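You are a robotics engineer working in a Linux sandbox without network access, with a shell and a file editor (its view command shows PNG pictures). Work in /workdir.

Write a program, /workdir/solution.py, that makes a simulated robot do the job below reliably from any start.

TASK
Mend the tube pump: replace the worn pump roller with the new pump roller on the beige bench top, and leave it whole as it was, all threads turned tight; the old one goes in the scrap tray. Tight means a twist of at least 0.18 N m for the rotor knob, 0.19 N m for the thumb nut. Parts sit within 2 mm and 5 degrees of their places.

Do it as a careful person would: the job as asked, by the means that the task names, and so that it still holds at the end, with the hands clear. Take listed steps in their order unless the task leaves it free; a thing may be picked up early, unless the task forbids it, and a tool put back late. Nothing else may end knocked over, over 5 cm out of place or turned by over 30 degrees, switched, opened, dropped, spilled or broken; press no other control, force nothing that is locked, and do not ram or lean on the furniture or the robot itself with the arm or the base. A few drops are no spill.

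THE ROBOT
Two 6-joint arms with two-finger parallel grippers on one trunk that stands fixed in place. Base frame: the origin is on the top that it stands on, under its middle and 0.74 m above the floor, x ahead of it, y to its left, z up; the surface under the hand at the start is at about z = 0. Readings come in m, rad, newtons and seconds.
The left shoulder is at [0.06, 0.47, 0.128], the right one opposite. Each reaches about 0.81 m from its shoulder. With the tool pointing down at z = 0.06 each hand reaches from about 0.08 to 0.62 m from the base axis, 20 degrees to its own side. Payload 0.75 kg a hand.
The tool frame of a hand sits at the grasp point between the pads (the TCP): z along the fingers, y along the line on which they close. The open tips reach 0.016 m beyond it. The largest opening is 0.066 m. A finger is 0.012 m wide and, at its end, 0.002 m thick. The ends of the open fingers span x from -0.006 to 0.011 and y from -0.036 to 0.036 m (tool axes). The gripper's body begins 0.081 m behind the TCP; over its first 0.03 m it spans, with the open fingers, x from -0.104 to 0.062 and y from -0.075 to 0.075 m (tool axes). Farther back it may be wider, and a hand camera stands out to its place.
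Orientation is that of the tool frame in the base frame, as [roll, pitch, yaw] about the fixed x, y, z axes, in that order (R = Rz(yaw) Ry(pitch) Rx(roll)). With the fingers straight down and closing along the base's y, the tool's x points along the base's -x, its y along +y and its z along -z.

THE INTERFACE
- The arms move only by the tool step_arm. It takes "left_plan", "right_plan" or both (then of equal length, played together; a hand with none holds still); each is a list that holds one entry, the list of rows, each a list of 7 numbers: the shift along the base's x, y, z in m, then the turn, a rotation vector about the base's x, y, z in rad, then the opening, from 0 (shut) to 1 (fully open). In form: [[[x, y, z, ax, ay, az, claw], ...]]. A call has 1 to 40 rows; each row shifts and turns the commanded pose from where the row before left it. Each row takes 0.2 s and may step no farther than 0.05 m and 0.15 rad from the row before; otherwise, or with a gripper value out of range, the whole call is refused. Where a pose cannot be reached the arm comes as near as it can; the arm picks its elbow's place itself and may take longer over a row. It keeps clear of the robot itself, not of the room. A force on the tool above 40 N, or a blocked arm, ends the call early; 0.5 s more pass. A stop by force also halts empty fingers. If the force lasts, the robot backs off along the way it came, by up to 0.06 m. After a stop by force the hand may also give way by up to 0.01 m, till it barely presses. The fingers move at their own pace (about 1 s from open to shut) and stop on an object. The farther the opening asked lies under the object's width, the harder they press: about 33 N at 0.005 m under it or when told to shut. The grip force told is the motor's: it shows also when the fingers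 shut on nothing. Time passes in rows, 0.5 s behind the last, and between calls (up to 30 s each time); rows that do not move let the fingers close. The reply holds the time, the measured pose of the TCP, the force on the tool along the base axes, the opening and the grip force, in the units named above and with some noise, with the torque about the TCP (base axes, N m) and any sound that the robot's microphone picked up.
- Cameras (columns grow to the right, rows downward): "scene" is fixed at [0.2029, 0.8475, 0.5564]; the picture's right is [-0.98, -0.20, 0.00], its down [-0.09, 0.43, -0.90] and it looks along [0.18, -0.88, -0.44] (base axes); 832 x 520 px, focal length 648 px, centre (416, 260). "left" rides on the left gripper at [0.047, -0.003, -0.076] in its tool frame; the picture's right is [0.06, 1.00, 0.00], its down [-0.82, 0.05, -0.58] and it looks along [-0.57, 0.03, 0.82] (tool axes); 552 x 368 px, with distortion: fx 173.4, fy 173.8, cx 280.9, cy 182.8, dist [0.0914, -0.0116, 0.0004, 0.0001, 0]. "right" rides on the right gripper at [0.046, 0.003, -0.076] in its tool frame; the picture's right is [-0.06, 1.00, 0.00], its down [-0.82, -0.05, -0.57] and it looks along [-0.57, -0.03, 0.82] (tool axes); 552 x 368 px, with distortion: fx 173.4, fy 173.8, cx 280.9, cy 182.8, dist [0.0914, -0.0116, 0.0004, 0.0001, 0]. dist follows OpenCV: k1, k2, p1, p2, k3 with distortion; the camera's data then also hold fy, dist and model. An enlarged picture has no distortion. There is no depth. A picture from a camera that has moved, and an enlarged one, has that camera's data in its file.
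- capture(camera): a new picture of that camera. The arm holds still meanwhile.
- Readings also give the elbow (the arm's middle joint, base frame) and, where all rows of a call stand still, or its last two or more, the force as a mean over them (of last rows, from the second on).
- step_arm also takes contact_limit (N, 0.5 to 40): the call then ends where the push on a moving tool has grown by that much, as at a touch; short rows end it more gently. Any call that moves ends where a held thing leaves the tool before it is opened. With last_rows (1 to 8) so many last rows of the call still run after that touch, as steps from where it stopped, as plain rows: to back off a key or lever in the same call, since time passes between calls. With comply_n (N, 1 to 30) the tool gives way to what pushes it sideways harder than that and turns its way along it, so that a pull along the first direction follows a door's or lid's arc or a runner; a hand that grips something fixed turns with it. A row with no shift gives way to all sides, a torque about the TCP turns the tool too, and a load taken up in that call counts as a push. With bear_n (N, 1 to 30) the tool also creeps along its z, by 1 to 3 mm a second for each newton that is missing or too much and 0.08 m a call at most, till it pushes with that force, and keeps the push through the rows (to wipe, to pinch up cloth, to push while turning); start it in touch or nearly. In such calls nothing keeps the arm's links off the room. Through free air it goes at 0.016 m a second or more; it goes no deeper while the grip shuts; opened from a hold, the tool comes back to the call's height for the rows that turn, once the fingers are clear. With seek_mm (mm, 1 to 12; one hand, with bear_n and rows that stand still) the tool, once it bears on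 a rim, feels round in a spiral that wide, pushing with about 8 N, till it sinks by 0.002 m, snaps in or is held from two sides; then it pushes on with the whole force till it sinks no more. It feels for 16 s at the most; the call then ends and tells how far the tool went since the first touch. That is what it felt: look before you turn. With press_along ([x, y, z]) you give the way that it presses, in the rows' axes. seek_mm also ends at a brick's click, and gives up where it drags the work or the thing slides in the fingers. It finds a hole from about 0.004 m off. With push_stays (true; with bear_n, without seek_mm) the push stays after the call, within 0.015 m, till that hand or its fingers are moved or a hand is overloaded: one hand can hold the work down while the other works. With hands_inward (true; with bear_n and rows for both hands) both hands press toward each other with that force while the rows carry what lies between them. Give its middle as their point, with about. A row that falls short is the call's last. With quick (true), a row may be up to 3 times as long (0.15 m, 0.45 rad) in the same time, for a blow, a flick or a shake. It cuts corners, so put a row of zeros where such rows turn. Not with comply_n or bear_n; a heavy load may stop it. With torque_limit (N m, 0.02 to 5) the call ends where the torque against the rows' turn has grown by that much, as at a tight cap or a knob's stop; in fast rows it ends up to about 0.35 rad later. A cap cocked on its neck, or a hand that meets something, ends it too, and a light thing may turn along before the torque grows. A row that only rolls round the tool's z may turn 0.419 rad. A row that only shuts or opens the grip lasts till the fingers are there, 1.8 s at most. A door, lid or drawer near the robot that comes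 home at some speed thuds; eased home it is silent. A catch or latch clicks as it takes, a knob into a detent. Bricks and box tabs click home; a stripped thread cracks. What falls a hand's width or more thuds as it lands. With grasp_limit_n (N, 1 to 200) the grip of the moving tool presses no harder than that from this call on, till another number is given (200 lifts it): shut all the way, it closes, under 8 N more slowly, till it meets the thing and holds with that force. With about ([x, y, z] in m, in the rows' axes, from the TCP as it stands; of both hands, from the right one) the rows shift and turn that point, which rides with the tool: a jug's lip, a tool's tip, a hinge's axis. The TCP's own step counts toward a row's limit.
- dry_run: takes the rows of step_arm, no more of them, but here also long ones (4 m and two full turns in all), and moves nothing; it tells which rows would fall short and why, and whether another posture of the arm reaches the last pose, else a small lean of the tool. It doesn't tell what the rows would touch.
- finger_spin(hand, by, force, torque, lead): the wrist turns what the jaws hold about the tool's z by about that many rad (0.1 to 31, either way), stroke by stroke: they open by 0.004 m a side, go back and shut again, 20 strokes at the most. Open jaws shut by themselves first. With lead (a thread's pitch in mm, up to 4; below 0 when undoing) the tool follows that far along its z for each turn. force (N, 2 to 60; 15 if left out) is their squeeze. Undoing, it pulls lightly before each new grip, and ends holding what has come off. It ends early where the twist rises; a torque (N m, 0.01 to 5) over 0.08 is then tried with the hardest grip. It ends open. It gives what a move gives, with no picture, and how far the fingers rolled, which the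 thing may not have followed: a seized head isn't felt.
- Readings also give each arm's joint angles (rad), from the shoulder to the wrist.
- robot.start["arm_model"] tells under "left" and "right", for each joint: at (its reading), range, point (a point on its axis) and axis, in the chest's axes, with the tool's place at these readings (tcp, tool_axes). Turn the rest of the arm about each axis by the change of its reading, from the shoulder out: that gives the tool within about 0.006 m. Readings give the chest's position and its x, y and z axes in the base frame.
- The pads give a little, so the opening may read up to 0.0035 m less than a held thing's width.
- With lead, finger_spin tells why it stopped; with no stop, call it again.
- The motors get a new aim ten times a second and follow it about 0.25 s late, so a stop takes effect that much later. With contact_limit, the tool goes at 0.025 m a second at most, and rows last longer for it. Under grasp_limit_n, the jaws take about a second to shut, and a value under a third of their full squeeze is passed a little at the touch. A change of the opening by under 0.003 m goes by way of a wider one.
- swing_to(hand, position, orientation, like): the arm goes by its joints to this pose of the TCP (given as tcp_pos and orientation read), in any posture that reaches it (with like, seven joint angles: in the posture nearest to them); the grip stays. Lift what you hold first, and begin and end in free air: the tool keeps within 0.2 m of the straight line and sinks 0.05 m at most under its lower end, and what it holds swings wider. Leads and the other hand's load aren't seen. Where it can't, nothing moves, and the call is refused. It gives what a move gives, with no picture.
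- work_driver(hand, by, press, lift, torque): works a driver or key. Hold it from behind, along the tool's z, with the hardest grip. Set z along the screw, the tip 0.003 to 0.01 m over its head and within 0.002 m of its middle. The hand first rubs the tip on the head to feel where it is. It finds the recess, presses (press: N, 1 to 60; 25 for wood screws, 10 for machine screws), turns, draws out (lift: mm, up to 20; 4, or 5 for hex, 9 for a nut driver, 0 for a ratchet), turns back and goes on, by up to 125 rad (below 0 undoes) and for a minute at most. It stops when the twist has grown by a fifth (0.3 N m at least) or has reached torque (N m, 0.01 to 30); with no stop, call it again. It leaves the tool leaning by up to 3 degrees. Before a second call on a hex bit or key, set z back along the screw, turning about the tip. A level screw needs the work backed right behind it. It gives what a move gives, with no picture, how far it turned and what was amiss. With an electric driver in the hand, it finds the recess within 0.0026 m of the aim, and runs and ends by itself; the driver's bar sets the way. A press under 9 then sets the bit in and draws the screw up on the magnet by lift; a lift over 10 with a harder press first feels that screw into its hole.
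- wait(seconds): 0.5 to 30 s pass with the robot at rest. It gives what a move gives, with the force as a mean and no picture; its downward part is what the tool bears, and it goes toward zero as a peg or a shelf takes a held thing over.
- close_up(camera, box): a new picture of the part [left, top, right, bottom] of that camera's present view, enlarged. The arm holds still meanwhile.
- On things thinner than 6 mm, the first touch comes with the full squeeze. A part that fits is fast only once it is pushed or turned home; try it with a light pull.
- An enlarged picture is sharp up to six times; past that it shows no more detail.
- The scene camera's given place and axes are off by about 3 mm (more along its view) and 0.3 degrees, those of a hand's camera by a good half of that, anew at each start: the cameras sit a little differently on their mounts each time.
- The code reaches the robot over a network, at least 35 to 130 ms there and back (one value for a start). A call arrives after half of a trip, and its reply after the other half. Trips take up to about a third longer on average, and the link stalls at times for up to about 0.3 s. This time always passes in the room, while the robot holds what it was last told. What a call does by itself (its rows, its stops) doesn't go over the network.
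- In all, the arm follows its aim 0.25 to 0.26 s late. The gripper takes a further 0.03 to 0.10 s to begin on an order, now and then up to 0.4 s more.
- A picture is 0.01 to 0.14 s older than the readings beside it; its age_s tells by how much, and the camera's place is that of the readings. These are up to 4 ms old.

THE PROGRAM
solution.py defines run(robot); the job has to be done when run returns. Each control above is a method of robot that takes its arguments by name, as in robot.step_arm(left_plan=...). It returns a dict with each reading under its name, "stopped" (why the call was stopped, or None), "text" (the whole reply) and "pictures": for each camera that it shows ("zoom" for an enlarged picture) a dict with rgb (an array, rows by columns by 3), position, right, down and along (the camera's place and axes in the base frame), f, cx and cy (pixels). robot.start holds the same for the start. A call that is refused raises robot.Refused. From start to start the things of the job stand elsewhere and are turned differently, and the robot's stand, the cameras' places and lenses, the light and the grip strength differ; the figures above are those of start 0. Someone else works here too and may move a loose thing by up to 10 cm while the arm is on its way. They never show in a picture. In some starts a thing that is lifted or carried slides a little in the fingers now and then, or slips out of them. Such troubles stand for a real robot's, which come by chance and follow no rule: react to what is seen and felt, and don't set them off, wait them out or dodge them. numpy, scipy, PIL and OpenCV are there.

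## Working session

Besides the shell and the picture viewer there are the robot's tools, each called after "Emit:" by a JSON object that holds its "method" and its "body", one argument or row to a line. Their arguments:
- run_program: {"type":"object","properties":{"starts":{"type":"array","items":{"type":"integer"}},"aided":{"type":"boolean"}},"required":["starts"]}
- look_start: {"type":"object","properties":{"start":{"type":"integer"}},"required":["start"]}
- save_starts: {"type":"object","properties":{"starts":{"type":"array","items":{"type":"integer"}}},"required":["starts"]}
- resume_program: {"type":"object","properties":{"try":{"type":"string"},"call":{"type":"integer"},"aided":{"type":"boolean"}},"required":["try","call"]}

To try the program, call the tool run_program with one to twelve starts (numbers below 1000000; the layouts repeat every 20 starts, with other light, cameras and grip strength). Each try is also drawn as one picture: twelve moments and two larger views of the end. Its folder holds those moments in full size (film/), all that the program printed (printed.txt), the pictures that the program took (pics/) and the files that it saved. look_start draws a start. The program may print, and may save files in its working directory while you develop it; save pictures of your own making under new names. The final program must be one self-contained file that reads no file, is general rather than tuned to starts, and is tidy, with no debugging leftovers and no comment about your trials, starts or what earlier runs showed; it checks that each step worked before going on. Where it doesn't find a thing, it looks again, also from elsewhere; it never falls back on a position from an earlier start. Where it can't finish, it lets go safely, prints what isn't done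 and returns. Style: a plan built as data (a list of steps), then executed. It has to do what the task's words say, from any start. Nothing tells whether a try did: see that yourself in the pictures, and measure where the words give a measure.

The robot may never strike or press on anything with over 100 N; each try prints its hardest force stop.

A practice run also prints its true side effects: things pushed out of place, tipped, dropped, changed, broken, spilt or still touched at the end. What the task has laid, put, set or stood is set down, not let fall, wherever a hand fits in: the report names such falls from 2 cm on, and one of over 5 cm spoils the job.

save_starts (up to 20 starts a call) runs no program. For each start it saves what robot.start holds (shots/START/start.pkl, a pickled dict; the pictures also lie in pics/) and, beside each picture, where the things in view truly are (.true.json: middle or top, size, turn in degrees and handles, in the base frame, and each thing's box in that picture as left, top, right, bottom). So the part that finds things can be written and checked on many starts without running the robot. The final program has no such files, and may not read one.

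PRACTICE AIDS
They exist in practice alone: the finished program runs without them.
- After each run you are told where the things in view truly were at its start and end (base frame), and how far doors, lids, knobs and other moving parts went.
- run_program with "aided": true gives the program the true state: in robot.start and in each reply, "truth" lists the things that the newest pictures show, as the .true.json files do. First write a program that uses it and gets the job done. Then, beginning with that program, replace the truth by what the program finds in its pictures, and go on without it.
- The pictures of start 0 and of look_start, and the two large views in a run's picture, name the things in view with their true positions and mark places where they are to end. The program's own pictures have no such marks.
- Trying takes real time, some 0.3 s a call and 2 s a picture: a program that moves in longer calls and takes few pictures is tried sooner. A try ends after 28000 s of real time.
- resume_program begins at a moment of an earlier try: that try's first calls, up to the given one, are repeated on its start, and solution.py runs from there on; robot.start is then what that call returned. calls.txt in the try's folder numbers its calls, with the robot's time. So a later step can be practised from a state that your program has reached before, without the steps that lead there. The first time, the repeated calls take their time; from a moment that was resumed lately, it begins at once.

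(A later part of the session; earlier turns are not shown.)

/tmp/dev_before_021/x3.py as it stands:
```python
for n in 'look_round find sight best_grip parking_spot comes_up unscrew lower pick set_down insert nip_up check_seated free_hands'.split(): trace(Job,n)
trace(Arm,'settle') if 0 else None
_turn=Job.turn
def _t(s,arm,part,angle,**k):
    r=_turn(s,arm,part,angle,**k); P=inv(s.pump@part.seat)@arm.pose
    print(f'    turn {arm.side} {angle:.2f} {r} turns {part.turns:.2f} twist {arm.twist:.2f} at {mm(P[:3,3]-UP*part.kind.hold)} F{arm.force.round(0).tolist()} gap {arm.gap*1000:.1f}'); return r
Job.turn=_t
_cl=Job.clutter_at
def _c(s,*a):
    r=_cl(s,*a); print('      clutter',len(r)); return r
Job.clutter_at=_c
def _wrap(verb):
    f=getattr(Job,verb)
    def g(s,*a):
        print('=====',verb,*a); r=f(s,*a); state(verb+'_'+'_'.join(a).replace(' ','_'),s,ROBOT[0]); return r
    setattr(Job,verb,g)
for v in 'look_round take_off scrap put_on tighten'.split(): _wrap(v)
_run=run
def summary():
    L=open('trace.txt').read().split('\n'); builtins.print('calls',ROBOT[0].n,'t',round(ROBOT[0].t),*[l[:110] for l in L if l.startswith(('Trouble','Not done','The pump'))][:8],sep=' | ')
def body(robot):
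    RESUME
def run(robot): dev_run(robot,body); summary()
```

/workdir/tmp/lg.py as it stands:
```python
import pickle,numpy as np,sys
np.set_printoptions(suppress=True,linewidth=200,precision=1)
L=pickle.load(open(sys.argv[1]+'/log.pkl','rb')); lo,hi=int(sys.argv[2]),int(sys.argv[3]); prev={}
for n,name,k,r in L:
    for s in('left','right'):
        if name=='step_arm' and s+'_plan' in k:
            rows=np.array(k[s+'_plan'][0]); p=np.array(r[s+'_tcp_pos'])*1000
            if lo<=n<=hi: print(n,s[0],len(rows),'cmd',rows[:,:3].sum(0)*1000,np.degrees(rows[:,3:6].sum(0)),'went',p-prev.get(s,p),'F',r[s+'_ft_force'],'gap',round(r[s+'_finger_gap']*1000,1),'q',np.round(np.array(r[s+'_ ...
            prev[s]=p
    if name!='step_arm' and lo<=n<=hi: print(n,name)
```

```bash
cd /workdir; cat > tmp/tr.py <<'E'
"""tr.py run start name : true pose of a thing over the pictures"""
import pickle,sys
V=pickle.load(open(sys.argv[1]+'/views.pkl','rb')); lo,hi=int(sys.argv[3]),int(sys.argv[4]); last=None
for i,v in enumerate(V):
    if lo<=i<=hi:
        s=[(t['centre'],t['yaw'],t['tilt']) for t in v['truth'] if t['name']==sys.argv[2]]
        if s and s!=last: print(' v',i,'call',v['n'],'tcp',(v['tool'][:3,3]).round(3),'gap',round(v['gap']*1000,1),*s); last=s
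E
echo g0; python3 tmp/tr.py runs/021_start0 'pump guard' 24 50; python3 tmp/lg.py runs/021_start0 160 177 | cut -c1-120; echo k0;  python3 tmp/tr.py runs/021_start0 'rotor knob' 84 106;python3 tmp/lg.py runs/021_start0 479 479 | cut -c1-120; echo d4;  python3 tmp/tr.py runs/021_start4 'rotor disc' 53 76; python3 tmp/lg.py runs/021_start4 308 312 | cut -c1-120; echo d6;  python3 tmp/tr.py runs/021_start6 'rotor disc' 72 96;python3 tmp/lg.py runs/021_start6 456 456 | cut -c1-120; echo k6;  python3 tmp/tr.py runs/021_start6 'rotor knob' 100 126; python3 tmp/lg.py runs/021_start6 559 567 | cut -c1-120
```

```text
g0
 v 24 call 159 tcp [0.325 0.212 0.076] gap 45.2 ([0.32, 0.05, 0.124], -90.0, 0)
 v 26 call 169 tcp [0.33  0.054 0.156] gap 41.2 ([0.319, 0.051, 0.147], -90.0, 1)
 v 27 call 171 tcp [0.173 0.228 0.189] gap 41.0 ([0.165, 0.23, 0.178], -145.0, 2)
 v 28 call 173 tcp [0.17  0.23  0.069] gap 29.1 ([0.162, 0.233, 0.017], -139.0, 0)
160 l 11 cmd [   5.2 -159.3   94.5] [-0.2 -1.2 45.3] went [   6.7 -162.2  100.4] F [-1.6, 3.3, -2.8] gap 53.2 q [1.02, 0
161 close_up
162 l 1 cmd [ -2.6   2.7 -15.3] [-0.8  1.4  0.1] went [ -0.6   1.5 -20.1] F [1.3, -2.9, 1.4] gap 53.2 q [1.01, 0.52, 1.0
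163 l 1 cmd [-2.   1.2  4.7] [-0.6  0.  -0.4] went [-0.5 -0.1 -0.5] F [2.5, -3.9, 0.7] gap 53.2 q [1.01, 0.52, 1.07, -0.
164 l 1 cmd [-1.4  1.1  5.1] [ 0.3  0.4 -0.1] went [-2.8  1.   2.5] F [1.1, -0.9, -0.9] gap 53.2 q [1.01, 0.51, 1.07, 0.
165 l 3 cmd [  1.2  -0.1 -21.1] [-0.6 -0.7 -0.1] went [  0.6   0.6 -18.3] F [2.7, -4.0, 1.0] gap 53.2 q [1.01, 0.51, 1.1
166 l 1 cmd [ 0.8 -0.3 -6.1] [-0.1 -0.2 -0.1] went [ 1.2 -0.2 -5.8] F [2.8, -2.8, 1.2] gap 53.2 q [1.01, 0.5, 1.16, -0.0
167 l 1 cmd [0. 0. 0.] [0. 0. 0.] went [ 0.2  0.4 -0.8] F [0.8, -1.9, 0.5] gap 41.2 q [1.01, 0.5, 1.16, -0.0, 1.47, 0.95
168 l 5 cmd [-0.1 -0.1 25.9] [ 0.   0.  -0.1] went [-0.6  0.6 22.4] F [-0.3, 0.3, -1.8] gap 41.2 q [1.01, 0.5, 1.09, -0.
169 close_up
170 l 10 cmd [-157.9  176.4   16.2] [ -0.1   0.1 -59.9] went [-155.4  175.4   32.6] F [0.9, -1.6, 0.8] gap 41.0 q [1.13,
171 close_up
172 l 5 cmd [  -2.1    1.3 -122.6] [ 1.7 -1.5 -0.4] went [  -3.5    3.5 -119. ] F [0.0, -0.5, 0.6] gap 29.1 q [1.16, -0.
173 close_up
174 l 3 cmd [  0.8  -2.3 -33.8] [ 0.4 -0.   0.3] went [-0.4  1.  -2.9] F [0.1, 1.1, -0.4] gap 0.0 q [1.16, -0.15, 2.31, 
175 r 1 cmd [-0.3  0.2 -9.4] [0.  0.1 0. ] went [-1.5 -1.5 -9.4] F [1.0, 0.4, 1.6] gap 66.0 q [0.93, -0.65, 1.82, 0.0, 2
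176 l 1 cmd [0. 0. 0.] [0. 0. 0.] went [0.1 0.  0.2] F [-0.6, -1.0, -0.6] gap 29.1 q [1.16, -0.15, 2.31, -0.0, 0.99, 0.0
177 l 17 cmd [  0.   -0.2 252.5] [ 0.  -0.1 -0. ] went [  1.4  -2.3 252.5] F [-0.8, 1.2, -1.9] gap 29.1 q [1.16, -0.27, 
k0
 v 84 call 465 tcp [0.373 0.296 0.157] gap 47.8 ([0.366, 0.294, 0.01], -139.0, 0)
 v 86 call 478 tcp [0.37  0.298 0.035] gap 26.3 ([0.366, 0.294, 0.026], -139.0, 0)
 v 87 call 485 tcp [ 0.15  -0.349  0.32 ] gap 65.5 ([0.364, 0.275, 0.01], -120.0, 0)
479 l 14 cmd [ -44.9 -244.6  117.5] [-0.6 -1.  60.1] went [ -16.6 -133.7  118.8] F [2.8, -1.6, 0.3] gap 0.3 q [0.83, 0.2
d4
 v 53 call 301 tcp [ 0.105 -0.16   0.059] gap 48.1 ([0.32, 0.0, 0.105], -90.0, 0)
 v 55 call 311 tcp [ 0.329 -0.008  0.165] gap 21.6 ([0.32, 0.0, 0.143], -89.0, 1)
 v 56 call 317 tcp [ 0.15  -0.35   0.327] gap 66.1 ([0.38, -0.192, 0.007], 13.0, 0)
308 r 1 cmd [-0.4 -0.5 -6.8] [-0.1  0.1 -0.1] went [-0.5 -0.9 -6.2] F [2.6, 4.8, 0.3] gap 33.4 q [1.04, 0.67, 0.91, 0.04
309 r 1 cmd [0. 0. 0.] [0. 0. 0.] went [-0.1  0.1  0.3] F [2.3, 4.0, 0.7] gap 21.1 q [1.04, 0.67, 0.91, 0.04, 1.54, 1.0]
310 r 6 cmd [-0.1 -0.3 33.4] [-0.   0.   0.3] went [-0.3 -0.4 41.9] F [-1.8, -4.7, -2.3] gap 21.6 q [1.04, 0.67, 0.77, 0
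311 close_up
312 r 14 cmd [ -34.  -332.7   -2.6] [ 0.1 -1.9 28.3] went [ -9.8 -78.4  -2.1] F [-2.8, -2.6, -0.9] gap 0.0 q [0.98, 0.36
d6
 v 72 call 445 tcp [0.39  0.235 0.149] gap 41.8 ([0.389, 0.233, 0.007], -105.0, 0)
 v 74 call 455 tcp [0.382 0.239 0.045] gap 20.9 ([0.384, 0.239, 0.029], -108.0, 1)
 v 75 call 462 tcp [ 0.151 -0.348  0.32 ] gap 66.3 ([0.386, 0.1, 0.007], -115.0, 0)
 v 96 call 519 tcp [0.381 0.108 0.04 ] gap 20.3 ([0.382, 0.105, 0.024], -116.0, 2)
456 l 13 cmd [ -15.3 -238.3  111.6] [-0.1  1.2 17.5] went [ -11.2 -238.8  106.9] F [1.8, -4.7, 0.7] gap 0.2 q [1.02, 0.6
k6
 v 100 call 525 tcp [0.371 0.002 0.15 ] gap 20.3 ([0.197, -0.179, 0.01], -134.0, 0)
 v 104 call 561 tcp [ 0.19  -0.184  0.03 ] gap 26.5 ([0.195, -0.185, 0.022], -134.0, 1)
 v 105 call 563 tcp [0.371 0.007 0.154] gap 26.5 ([0.375, 0.007, 0.146], 180.0, 3)
 v 107 call 572 tcp [ 0.147 -0.35   0.341] gap 65.8 ([0.371, 0.0, 0.127], 117.0, 0)
559 r 1 cmd [0. 0. 0.] [0. 0. 0.] went [ 0.7 -0.8 -1.5] F [1.2, 0.3, 3.9] gap 26.5 q [1.18, 0.13, 2.17, -0.07, 0.81, -0.
560 r 4 cmd [ 0.8 -0.1 21.2] [-0.  -0.2 -0.1] went [-1.8 -5.2 11.6] F [-0.5, 0.2, -2.1] gap 26.5 q [1.18, 0.1, 2.16, -0.
561 close_up
562 r 15 cmd [175.3 184.3 123.3] [  6.   -2.7 -49.4] went [177.  190.5 125.3] F [-1.8, -3.5, -1.3] gap 26.5 q [1.03, 0.9
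563 close_up
564 close_up
565 r 1 cmd [-4.9 -6.9 -4.4] [-0.3  1.4 -0.1] went [ -3.5  -6.7 -18.1] F [4.4, 6.2, 1.7] gap 27.0 q [1.03, 0.86, 0.51, -
566 r 9 cmd [0. 0. 0.] [-21.7  -6.2 194.2] went [ 22.2 -12.7   4.7] F [1.3, 1.8, 0.9] gap 0.2 q [0.99, 0.84, 0.53, -0.1,
567 r 1 cmd [0. 0. 0.] [0. 0. 0.] went [ 2.9 -2.7  0.4] F [-3.4, -3.5, -1.5] gap 28.9 q [0.98, 0.84, 0.53, -0.1, 1.71, -
```

```bash
cd /workdir; wc -l dev/*.py; cat dev/build.sh
```

```text
   27 dev/base0.py
   96 dev/hook.py
   28 dev/k0.py
    2 dev/lib.py
   15 dev/m1.py
   14 dev/m2.py
   67 dev/m3.py
   28 dev/m4.py
   49 dev/m5.py
   16 dev/m6.py
   26 dev/m7.py
   90 dev/p1_geom.py
  235 dev/p2_vision.py
  303 dev/p3_arm.py
   68 dev/p4_bench.py
   91 dev/p5_parts.py
  567 dev/p6_job.py
   41 dev/v0.py
   21 dev/x1.py
   14 dev/x2.py
   23 dev/x3.py
   14 dev/x4.py
 1835 total
# usage: build.sh [statefile stepindex]
cd /workdir; cat dev/p[0-9]_*.py dev/hook.py dev/x3.py > solution.py
if [ -n "$1" ]; then R="execute(robot,restore('$1',robot),PLAN[$2:$3])"; else R="_run(robot)"; fi
python3 - "$R" <<'P'
import sys,ast
s=open('/workdir/solution.py').read().replace('    RESUME','    '+sys.argv[1]); ast.parse(s); open('/workdir/solution.py','w').write(s)
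P
date
```

```bash
cd /workdir; cat dev/p1_*.py dev/p2_*.py
```

```text
import contextlib
import copy
from dataclasses import dataclass, replace

import cv2
import numpy as np
from scipy.optimize import least_squares
from scipy.spatial.transform import Rotation

inv, norm = np.linalg.inv, np.linalg.norm
UP = np.array([0.0, 0.0, 1.0])


class Trouble(Exception):
    """A step did not work."""


# ---------------------------------------------------------------- geometry

def frame(place=(0, 0, 0), turn=(0, 0, 0)):
    """Pose matrix from a position and a rotation vector."""
    pose = np.eye(4)
    pose[:3, :3] = cv2.Rodrigues(np.array(turn, float))[0]
    pose[:3, 3] = place
    return pose


def upright(x, y, z=0.0, yaw=0.0):
    return frame((x, y, z), (0, 0, yaw))


def shifted(pose, shift):
    return frame(shift) @ pose


def at_height(pose, z):
    return shifted(pose, UP * (z - pose[2, 3]))


def apply(pose, points):
    return np.asarray(points, float) @ pose[:3, :3].T + pose[:3, 3]


def between(start, goal):
    """Shift and rotation vector, along the base axes, that lead from one pose to another."""
    turn = Rotation.from_matrix(goal[:3, :3] @ start[:3, :3].T).as_rotvec()
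    return goal[:3, 3] - start[:3, 3], turn


def heading(pose):
    return np.arctan2(pose[1, 0], pose[0, 0])


def tilt(pose):
    return np.arccos(np.clip(pose[2, 2], -1, 1))


def wrapped(angle, period=2 * np.pi):
    return (angle + period / 2) % period - period / 2


def pointing_down(place, yaw=0.0, lean=0.0):
    """Tool pose with the camera facing along `yaw`; `lean` tips the wrist to the camera's side."""
    return frame(place, (0, 0, yaw)) @ frame(turn=(0, -lean, 0)) @ np.diag([-1.0, 1, -1, 1])


def facing(tool):
    """The yaw along which a tool's camera faces."""
    return np.arctan2(-tool[0, 1], tool[1, 1])


def block(low, high, rounding=0.0):
    """Corner points of a box with rounded edges."""
    ways = np.array([(i, j, 3 - i - j) for i in range(4) for j in range(4 - i)], float)
    ways /= norm(ways, axis=1, keepdims=True)
    middle, half = np.add(low, high) / 2, np.subtract(high, low) / 2
    signs = [(x, y, z) for x in (-1, 1) for y in (-1, 1) for z in (-1, 1)]
    return np.vstack([middle + np.array(s) * (half - rounding + rounding * ways) for s in signs])


def ring(radius, z, x=0.0, y=0.0, count=48):
    angle = np.arange(count) * 2 * np.pi / count
    return np.c_[x + radius * np.cos(angle), y + radius * np.sin(angle), np.full(count, z)]


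def drum(radius, foot, top, bevel=0.0, x=0.0, y=0.0):
    """Corner points of an upright cylinder with bevelled rims."""
    rims = ((radius - bevel, foot), (radius, foot + bevel), (radius, top - bevel), (radius - bevel, top))
    return np.vstack([ring(r, z, x, y) for r, z in rims])


# ---------------------------------------------------------------- fitting outlines to pictures

BENCH_COLOUR = np.array([190.0, 178.0, 148.0])
FINGER_TIP = np.array([(0.01325, 0.0235, -0.02), (0.00835, 0.0016, 0.016), (0.00835, -0.0001, 0.016),
                       (-0.00167, -0.0001, 0.016), (-0.01115, 0.0025, -0.01)])
FINGER_BACK = np.array([(-0.024, 0.006, -0.045), (-0.024, 0.045, -0.045), (0.015, 0.045, -0.035)])


def tealness(rgb):
    return (rgb[..., 1] + rgb[..., 2] - 2 * rgb[..., 0]) / (rgb.sum(-1) + 30)


def redness(rgb):
    return (rgb[..., 0] - rgb[..., 1]) / (rgb.sum(-1) + 30)


def blueness(rgb):
    return rgb[..., 2] / (rgb.sum(-1) + 1)


def off_beige(rgb):
    """How far a colour's hue lies from the bench's."""
    return norm(rgb / (rgb.sum(-1, keepdims=True) + 1) - BENCH_COLOUR / BENCH_COLOUR.sum(), axis=-1)


def is_beige(rgb):
    return (off_beige(rgb) < 0.022) & (rgb.sum(-1) > 0.45 * BENCH_COLOUR.sum())


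def is_red(rgb):
    return (redness(rgb) > 0.17) & (rgb[..., 1] < 1.25 * rgb[..., 2])


def is_black(rgb):
    return (rgb.max(-1) < np.where(blueness(rgb) > 0.29, 105, 60)) & (abs(tealness(rgb)) < 0.15)


def is_orange(rgb):
    return (redness(rgb) > 0.13) & (rgb[..., 1] > 1.25 * rgb[..., 2]) & (rgb[..., 0] > 120)


def is_brown(rgb):
    return (redness(rgb) > 0.055) & (rgb[..., 1] > 1.15 * rgb[..., 2]) & (rgb[..., 0] < 160)


def is_tinted(rgb):
    return (tealness(rgb) > -0.068) & (tealness(rgb) < 0.2) & (rgb.max(-1) > 80) & (rgb.max(-1) < 215)


def is_white(rgb):
    return (blueness(rgb) > 0.308) & (abs(tealness(rgb)) < 0.06) & (rgb.min(-1) > 130)


def sample(image, pixels):
    grid = np.asarray(pixels, np.float32).reshape(len(pixels), -1, 2)
    found = cv2.remap(image, grid, None, cv2.INTER_LINEAR, borderMode=cv2.BORDER_REPLICATE)
    return found.reshape(pixels.shape[:-1] + image.shape[2:])


class View:
    """An undistorted picture with the pose of its camera."""

    def __init__(self, picture, camera, gains):
        self.rgb = (picture["rgb"] * gains).astype(np.float32)
        self.height, self.width = self.rgb.shape[:2]
        self.focal = picture["f"]
        self.centre = np.array([picture["cx"], picture["cy"]]) - 0.5
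        self.camera = camera
        self.hidden = np.zeros((self.height, self.width), np.uint8)

    def project(self, points):
        local = apply(inv(self.camera), points)
        return local[..., :2] / np.maximum(local[..., 2:], 0.005) * self.focal + self.centre

    def on_level(self, pixels, z):
        """Where the rays through these pixels meet the level z."""
        flat = (np.asarray(pixels, float) - self.centre) / self.focal
        rays = np.concatenate([flat, np.ones_like(flat[..., :1])], -1) @ self.camera[:3, :3].T
        return self.camera[:3, 3] + rays * (z - self.camera[2, 3]) / np.minimum(rays[..., 2:], -1e-3)

    def shows(self, pixels, margin=3):
        u, v = pixels[..., 0], pixels[..., 1]
        inside = (u > margin) & (u < self.width - 1 - margin) & (v > margin) & (v < self.height - 1 - margin)
        rows, columns = np.clip(v, 0, self.height - 1).astype(int), np.clip(u, 0, self.width - 1).astype(int)
        return inside & (self.hidden[rows, columns] == 0)

    def cover(self, points, grow=0):
        """Mask of the pixels that a convex body takes up."""
        mask = np.zeros_like(self.hidden)
        hull = cv2.convexHull(np.clip(self.project(points), -5000, 5000).round().astype(np.int32))
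        cv2.fillConvexPoly(mask, hull, 1)
        if grow:
            cv2.polylines(mask, [hull], True, int(grow > 0), 2 * abs(grow))
        return mask

    def hide(self, points, grow=4):
        self.hidden |= self.cover(points, grow)

    def outline(self, points, spacing=4.0):
        """Points along the silhouette of a convex body, with their outward normals in the picture."""
        pixels = self.project(points)
        first = cv2.convexHull(pixels.astype(np.float32), returnPoints=False)[:, 0]
        second = np.roll(first, -1)
        sides = pixels[second] - pixels[first]
        lengths = norm(sides, axis=1) + 1e-9
        marks = np.r_[0, np.cumsum(lengths)]
        along = np.arange(0, min(marks[-1], 20000) - 1e-6, spacing)
        side = np.searchsorted(marks, along, side="right") - 1
        share = ((along - marks[side]) / lengths[side])[:, None]
        normals = np.c_[sides[side, 1], -sides[side, 0]] / lengths[side, None]
        return points[first[side]] * (1 - share) + points[second[side]] * share, normals


# Edge rules: from the colours just inside and just outside of an edge, how well it suits a body.

def teal_on_white(inner, outer):
    suits = (tealness(inner) > 0.12) & (tealness(outer) < tealness(inner) - 0.05)
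    return (outer[..., 0] - inner[..., 0]) * suits


def white_on_teal(inner, outer):
    return teal_on_white(outer, inner)


def dark(inner, outer):
    return (outer.max(-1) - inner.max(-1)) * (inner.max(-1) < 125)


def orange(inner, outer):
    return 400 * (redness(inner) - redness(outer)) * (redness(inner) > 0.09)


def tinted(inner, outer):
    return 1200 * (np.minimum(blueness(inner), 0.34) - np.minimum(blueness(outer), 0.34))


def white(inner, outer):
    return 0.5 * (inner[..., 2] - outer[..., 2]) + 0.6 * tinted(inner, outer)


def find_edges(view, pixels, normals, rule, reach):
    """Offset along each normal to the best edge within reach, and that edge's strength."""
    steps = np.arange(-reach - 4, reach + 4.1, 0.5)
    line = pixels[:, None] + normals[:, None] * steps[None, :, None]
    across = normals[:, None, ::-1] * (-1, 1)
    colours = sum(sample(view.rgb, line + k * across) for k in (-1, 0, 1)) / 3
    wide = rule(colours[:, :-8], colours[:, 8:])
    steps = steps[4:-4]
    sharp = norm(colours[:, 6:-2] - colours[:, 2:-6], axis=-1)
    score = np.sqrt(np.maximum(wide, 0) * sharp) * (1 - 0.4 * (steps / (reach + 2)) ** 2)
    best, row = np.argmax(score[:, 4:-4], axis=1) + 4, np.arange(len(pixels))
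    near = best[:, None] + np.arange(-2, 3)
    peak = near[row, np.argmax(sharp[row[:, None], near], axis=1)]
    before, at, after = (sharp[row, peak + k] for k in (-2, 0, 2))
    fine = np.clip(0.5 * (before - after) / np.minimum(before - 2 * at + after, -1e-6), -0.6, 0.6)
    return steps[peak] + fine, wide[row, best]


def silhouette(bodies, joined=False, holes=()):
    """Edge source for convex bodies, each with its rule; joined bodies have no edges between them.

    A hole is given by its two rims, and shows where the one is seen through the other.
    """
    def source(view, pose):
        placed = [apply(pose, points) for points, _ in bodies]
        covers = [view.cover(points, 2) for points in placed] if joined else []
        for index, (points, (_, rule)) in enumerate(zip(placed, bodies)):
            rim, normals = view.outline(points)
            pixels = view.project(rim)
            keep = view.shows(pixels)
            for cover in covers[:index] + covers[index + 1:]:
                keep &= sample(cover, pixels) == 0
            yield rim[keep], normals[keep], rule
        for rims in holes:
            for near, far in (rims, rims[::-1]):
                rim, normals = view.outline(apply(pose, near), 3)
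                pixels = view.project(rim)
                keep = view.shows(pixels) & (sample(view.cover(apply(pose, far)), pixels) > 0)
                yield rim[keep], -normals[keep], bodies[0][1]
    return source


def finger_edges(gap):
    """Edge source for the two fingertips, in the tool's frame."""
    def source(view, pose):
        for side in (-1, 1):
            corners = apply(pose, (FINGER_TIP + (0, gap / 2, 0)) * (1, side, 1))
            pixels = view.project(corners)
            for first, low, high in ((0, 0.5, 0.9), (2, 0.15, 0.85), (3, 0.1, 0.6)):
                way = pixels[first + 1] - pixels[first]
                normal = side * np.array([-way[1], way[0]]) / norm(way)
                share = np.linspace(low, high, 16)[:, None]
                yield corners[first] + share * (corners[first + 1] - corners[first]), np.tile(normal, (16, 1)), dark
    return source


class Fit:
    """A body's pose, refined until its edges lie on those in the pictures.

    `freedom` holds how far the pose may be off along and about its own axes. `share` is the part
    of the visible outline that was found in place, `count` the number of those edge points.
    """

    def __init__(self, views, source, pose, freedom, reaches=(8, 5, 3, 2), strength=14):
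        freedom = np.maximum(freedom, 1e-7)
        self.pose, self.share, self.count = pose, 0.0, 0
        change = np.zeros(6)
        for reach in reaches:
            slopes, offsets, total = [np.zeros((0, 6))], [np.zeros(0)], 0
            for view in views:
                for points, normals, rule in source(view, self.pose):
                    if len(points):
                        offset, found = find_edges(view, view.project(points), normals, rule, reach)
                        slopes.append(self._slopes(view, points, normals)[found > strength])
                        offsets.append(offset[found > strength])
                        total += len(points)
            slopes, offsets, step = np.vstack(slopes), np.concatenate(offsets), np.zeros(6)
            for width in np.linspace(reach, 0.3 + reach / 8, 6):
                weights = 1 / (1 + ((offsets - slopes @ step) / width) ** 2) ** 2
                stiffness = slopes.T @ (slopes * weights[:, None]) + np.diag(freedom ** -2.0)
                step = np.linalg.solve(stiffness, slopes.T @ (weights * offsets) - change / freedom ** 2)
            change += step
            self.pose = self.pose @ frame(step[:3], step[3:])
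            self.count = int(np.sum(abs(offsets - slopes @ step) < 1.2))
            self.share = self.count / max(total, 1)

    def _slopes(self, view, points, normals):
        """How far each edge point moves along its normal as the pose changes."""
        local = apply(inv(view.camera), points)
        flat = local[:, :2] / local[:, 2:]
        pull = np.c_[normals, -np.sum(normals * flat, axis=1)] * view.focal / local[:, 2:]
        pull = pull @ view.camera[:3, :3].T @ self.pose[:3, :3]
        return np.c_[pull, np.cross(apply(inv(self.pose), points), pull)]
```

```bash
cd /workdir; cat dev/p3_*.py
```

```text
# ---------------------------------------------------------------- the arms

JOINTS = [0, 1, 3, 4, 5, 6]
WIDEST = 0.066
WRIST = 0.2
REACH = 0.598
FULL_STROKE = 2.85    # how far the last joint is rolled, either way


def camera_of(picture):
    pose = frame(picture["position"])
    pose[:3, :3] = Rotation.from_matrix(np.array([picture[k] for k in ("right", "down", "along")]).T).as_matrix()
    return pose


class Arm:
    """One arm with its camera. Poses are true ones: the readings, corrected by what the camera saw."""

    def __init__(self, robot, readings, side):
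        self.robot, self.readings, self.side = robot, readings, side
        model, chest = robot.start["arm_model"][side], np.array(robot.start["chest position"])
        self.rest, self.limits = np.array(model["at"])[JOINTS], np.array(model["range"])[JOINTS]
        self.axes = np.array(model["axis"])[JOINTS]
        self.axes /= norm(self.axes, axis=1, keepdims=True)
        self.pivots = np.array(model["point"])[JOINTS] + chest
        self.rest_pose = frame(np.array(model["tcp"]) + chest)
        self.rest_pose[:3, :3] = Rotation.from_matrix(np.array(model["tool_axes"]).T).as_matrix()
        self.shoulder = self.pivots[1]
        self.lens = {k: v for k, v in robot.start["pictures"][side].items() if k != "rgb"}
        self.size = robot.start["pictures"][side]["rgb"].shape[1::-1]
        self.given_mount = inv(self.read_pose) @ camera_of(self.lens)
        self.mount = self.given_mount
        self.offsets = np.zeros(6)
        self.gains = np.ones(3)
        self.claw = 1.0
        self.roll_axis, self.anchored = -UP, False
        self.winding = np.sign(self.axes[5] @ self.rest_pose[:3, 2])
        self.sign = np.sign(self.shoulder[1])
        self.home = pointing_down((0.15, self.sign * 0.35, 0.32))

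    # -- readings and kinematics

    def reading(self, name):
        return np.array(self.readings[f"{self.side}_{name}"])

    @property
    def joints(self):
        return self.reading("joint angles")[JOINTS]

    @property
    def wound(self):
        """The angle of the last joint, counted the way that drives a thread in."""
        return self.winding * self.joints[5]

    @property
    def gap(self):
        return float(self.reading("finger_gap"))

    @property
    def force(self):
        return self.reading("ft_force")

    @property
    def twist(self):
        """The torque with which the hand drives a thread in."""
        return -float(self.reading("torque") @ self.read_pose[:3, 2])

    @property
    def read_pose(self):
        pose = frame(self.reading("tcp_pos"))
        pose[:3, :3] = Rotation.from_euler("xyz", self.reading("orientation")).as_matrix()
        return pose

    @property
    def pose(self):
        return self.correction(self.joints, self.offsets) @ self.read_pose

    def correction(self, joints, offsets):
        return self.forward(joints + offsets)[0] @ inv(self.forward(joints)[0])

    def forward(self, joints):
        """Tool pose and Jacobian at these joint angles."""
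        carried, axes, pivots = np.eye(4), [], []
        for axis, pivot, angle in zip(self.axes, self.pivots, joints - self.rest):
            axes.append(carried[:3, :3] @ axis)
            pivots.append(apply(carried, pivot))
            turn = frame(turn=axis * angle)
            turn[:3, 3] = pivot - turn[:3, :3] @ pivot
            carried = carried @ turn
        pose = carried @ self.rest_pose
        return pose, np.c_[np.cross(axes, pose[:3, 3] - np.array(pivots)), axes].T

    def solve(self, pose):
        """Joint readings at which the tool truly has this pose, or None. The last joint's limits are not heeded."""
        joints = self.rest.copy()
        for _ in range(40 if self.stretch(pose) < REACH + 0.004 else 0):
            now, jacobian = self.forward(joints)
            error = np.concatenate(between(now, pose))
            if norm(error) < 2e-5:
                joints = wrapped(joints - self.offsets)
                inside = (joints > self.limits[:, 0] + 0.08) & (joints < self.limits[:, 1] - 0.08)
                return joints if inside[:5].all() else None
            step = jacobian.T @ np.linalg.solve(jacobian @ jacobian.T + 1e-5 * np.eye(6), error)
            joints += step / max(1, abs(step).max() / 0.5)
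        return None

    def stretch(self, pose):
        return norm(apply(pose, (0, 0, -WRIST)) - self.shoulder)

    def within_reach(self, pose, point=(0, 0, 0)):
        """The pose, leant about `point` of the tool toward the shoulder as far as the arm needs to reach it."""
        pivot, leant = frame(apply(pose, point)), pose
        for _ in range(150):
            if self.stretch(leant) < REACH and self.solve(leant) is not None:
                return leant
            hinge = np.cross(self.shoulder - leant[:3, 3], leant[:3, 2])
            leant = pivot @ frame(turn=0.005 * hinge / norm(hinge)) @ inv(pivot) @ leant
        raise Trouble(f"the {self.side} arm cannot reach {pose[:3, 3].round(3)}")

    # -- moving

    def call(self, control, **arguments):
        reply = getattr(self.robot, control)(**arguments)
        self.readings.update({k: v for k, v in reply.items() if k.startswith(("left_", "right_"))})
        return reply

    def rows(self, shift, turn=(0, 0, 0), pace=0.045):
        count = int(max(1, np.ceil(norm(shift) / pace), np.ceil(norm(turn) / 0.145)))
        return [[*(np.r_[shift, turn] / count).tolist(), self.claw]] * count

    def play(self, rows, **options):
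        """Run rows and keep track of the commanded roll axis. False if they were cut short."""
        for first in range(0, len(rows), 40):
            reply = self.call("step_arm", **{f"{self.side}_plan": [rows[first:first + 40]]}, **options)
            for row in rows[first:first + 40]:
                self.roll_axis = frame(turn=row[3:6])[:3, :3] @ self.roll_axis
            if reply["stopped"]:
                self.roll_axis = self.read_pose[:3, 2]
            if reply["stopped"] or "out of reach" in reply["text"]:
                self.anchored = False
                if reply["stopped"] and "torque" not in reply["stopped"]:
                    raise Trouble(f"the {self.side} arm stopped: {reply['stopped']}")
                return False
        return True

    def anchor(self):
        """In free air, command the pose that is read, so that the commanded roll axis is known exactly."""
        if not self.anchored:
            pose = shifted(self.read_pose, UP * 0.004)
            with contextlib.suppress(self.robot.Refused):
                self.call("swing_to", hand=self.side, position=pose[:3, 3].tolist(),
                          orientation=self.reading("orientation").tolist(), like=self.reading("joint angles").tolist())
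                self.roll_axis, self.anchored = pose[:3, 2], True

    def roll(self, angle, pace=0.41, rise=0.0, **options):
        """Turn the last joint alone; a positive angle drives a thread in."""
        count = int(max(1, np.ceil(abs(angle) / pace)))
        return self.play([[0, 0, rise / count, *(self.roll_axis * angle / count).tolist(), self.claw]] * count, **options)

    def roll_to(self, wound, **options):
        return self.roll(wound - self.wound, **options)

    def nudge(self, shift, turn=(0, 0, 0), pace=0.02, **options):
        return self.play(self.rows(shift, turn, pace), **options)

    def travel(self, *goals, pace=0.03):
        """Along straight lines through these poses, rolling the way that the wrist allows."""
        route = [self.joints]
        for goal in goals:
            start, end = route[-1], self.solve(self.within_reach(goal))
            if abs(wrapped(end[5] - start[5])) < 0.45:
                end[5] = start[5] + wrapped(end[5] - start[5])
            end[5] = np.clip(end[5], -FULL_STROKE - 0.05, FULL_STROKE + 0.05)
            origin = self.forward(start + self.offsets)[0]
            shift, turn = between(origin, goal)
            count = int(max(norm(shift) / pace, norm(turn) / 0.135, abs(end - start)[5] / 0.2)) + 1
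            for share in np.arange(1, count + 1) / count:
                guess = start + share * (end - start)
                pose = self.forward(guess + self.offsets)[0]
                pose[:3, 3] = origin[:3, 3] + share * shift
                route.append(self.solve(self.within_reach(pose)))
        poses = [self.forward(joints)[0] for joints in route]
        return self.play([row for pair in zip(poses, poses[1:]) for row in self.rows(*between(*pair))])

    def rise(self, height):
        """Go straight up by this much, making up for what the joints swallow."""
        level = self.pose[2, 3] + height
        for _ in range(3):
            if self.pose[2, 3] < level - 0.003:
                self.travel(at_height(self.pose, level), pace=0.01)

    def rock(self):
        """Sway the tool a little along and about each axis, to ease a jam."""
        ways = np.diag([0.003, 0.003, 0, 0.025, 0.025, 0.06])[[0, 1, 3, 4, 5]]
        self.play([[*(sign * way).tolist(), self.claw] for way in ways for sign in (1, 0, -1, -1, 0, 1)])

    def correction_step(self, pose, point):
        """Shift and turn that bring `point` of the tool to where it is at this pose.

        The last two millimetres sideways are made by tipping the wrist, whose steps are finer than the arm's.
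        """
        now, pose = self.pose, self.within_reach(pose, point)
        miss, turn = apply(pose, point) - apply(now, point), between(now, pose)[1]
        if norm(turn[:2]) > 0.02 or norm(miss[:2]) > 0.002:
            return between(now, pose)
        lever = apply(now, point) - apply(now, (0, 0, -WRIST))
        tip = np.cross(lever, miss * (1, 1, 0)) / (lever @ lever) * (norm(miss[:2]) > 0.00025)
        return UP * (miss - np.cross(tip, lever))[2] + np.cross(tip, now[:3, 2] * WRIST), tip + UP * turn[2]

    def settle(self, pose, point=(0, 0, 0), slack=0.0006, slack_z=0.0015, slack_yaw=0.05, tries=6):
        """Correct the command until `point` of the tool is where it is at this pose, unless something is in the way."""
        pose, owed = self.within_reach(pose, point), np.zeros(3)
        for attempt in range(tries + 1):
            now = self.pose
            miss, turn = apply(pose, point) - apply(now, point), between(now, pose)[1]
            if norm(miss[:2]) < slack and abs(miss[2]) < slack_z and norm(turn[:2]) < 0.025 and abs(turn[2]) < slack_yaw:
                return True
            if norm(owed) > 0.006 and norm(self.force) > 10:
                self.nudge(-owed)
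                return False
            if attempt < tries:
                shift, turn = self.correction_step(pose, point)
                self.nudge(shift, turn)
                owed += shift - between(now, self.pose)[0]
        return norm(miss) < 3 * max(slack, slack_z)

    def set_gap(self, gap, **options):
        self.claw = float(np.clip(gap / WIDEST, 0, 1))
        return self.nudge((0, 0, 0), **options)

    # -- looking

    def raw_pixels(self, points):
        local = apply(inv(self.pose @ self.mount), points)
        flat = np.clip(local[:, :2] / np.maximum(local[:, 2:], 0.01), -1.6, 1.6)
        square = np.sum(flat ** 2, axis=1, keepdims=True)
        k1, k2 = self.lens.get("dist", (0, 0))[:2]
        return flat * (1 + k1 * square + k2 * square ** 2) * self.lens["f"] + (self.lens["cx"], self.lens["cy"])

    def shoot(self, points=None, margin=12):
        """A picture enlarged to just hold these points, or of the whole view, with the readings that go with it."""
        size = np.array(self.size)
        low, high = np.zeros(2), size
        if points is not None:
            pixels = np.clip(self.raw_pixels(points), 0, size)
            span = size * np.clip(np.max((np.ptp(pixels, axis=0) + 2 * margin) / size), 1 / 5, 1)
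            low = np.clip((pixels.min(0) + pixels.max(0) - span) / 2, 0, size - span)
            high = low + span
        reply = self.call("close_up", camera=self.side, box=[int(round(v)) for v in (*low, *high)])
        return reply["pictures"]["zoom"], self.joints, self.gap

    def develop(self, shot):
        """The view that a shot gives with the present calibration."""
        picture, joints, gap = shot
        read_pose = camera_of(picture) @ inv(self.given_mount)
        tool = self.correction(joints, self.offsets) @ read_pose
        view = View(picture, tool @ self.mount, self.gains)
        view.tool, view.read_pose, view.joints = tool, read_pose, joints
        for side in (-1, 1):
            view.hide(apply(tool, (np.vstack([FINGER_TIP, FINGER_BACK]) + (0, gap / 2, 0)) * (1, side, 1)))
        return view

    def look(self, points=None, margin=12):
        return self.develop(self.shoot(points, margin))

    def calibrate_colours(self, shots):
        """The colour balance, from the beige of the bench."""
        pixels = np.vstack([picture["rgb"][:150:3, ::3].reshape(-1, 3) for picture, _, _ in shots]).astype(float)
        pixels = pixels[pixels.sum(1) > 200]
        for width in (0.035, 0.02):
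            self.gains = BENCH_COLOUR / np.median(pixels[off_beige(pixels * self.gains) < width], axis=0)

    def calibrate_mount(self):
        """The camera's place on the hand, from the fingertips in its picture."""
        view = self.look(apply(self.pose, [(0.016, -0.045, 0.016), (-0.012, 0.045, 0)]))
        fit = Fit([view], finger_edges(self.gap), view.tool, [0.004] * 3 + [0] * 3, (30, 20, 10, 5, 3), 40)
        if fit.share > 0.6:
            self.mount = inv(fit.pose) @ view.camera
        return fit.share > 0.6


def calibrate_joints(sightings):
    """Set the arms' joint offsets from sightings (arm, view, fit) of the pump, and return its pose."""
    arms, pump = list({arm: None for arm, _, _ in sightings}), sightings[0][2].pose
    usual = np.radians([1, 1, 1, 3, 3, 3])

    def misfit(values):
        errors = [values[3:] / np.tile(usual, len(arms))]
        for arm, view, fit in sightings:
            offsets = values[3:].reshape(-1, 6)[arms.index(arm)]
            camera = arm.correction(view.joints, offsets) @ view.read_pose @ arm.mount
            shift, turn = between(camera, upright(values[0], values[1], 0, values[2]) @ inv(fit.pose) @ view.camera)
            errors += [shift / 0.001, turn / 0.004]
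        return np.concatenate(errors)

    values = least_squares(misfit, np.r_[pump[:2, 3], heading(pump), np.zeros(6 * len(arms))], loss="soft_l1").x
    if abs(values[3:]).max() > 0.2:
        raise Trouble("the sightings of the pump do not agree")
    for arm, offsets in zip(arms, values[3:].reshape(-1, 6)):
        arm.offsets = offsets
    return upright(values[0], values[1], 0, values[2])
```

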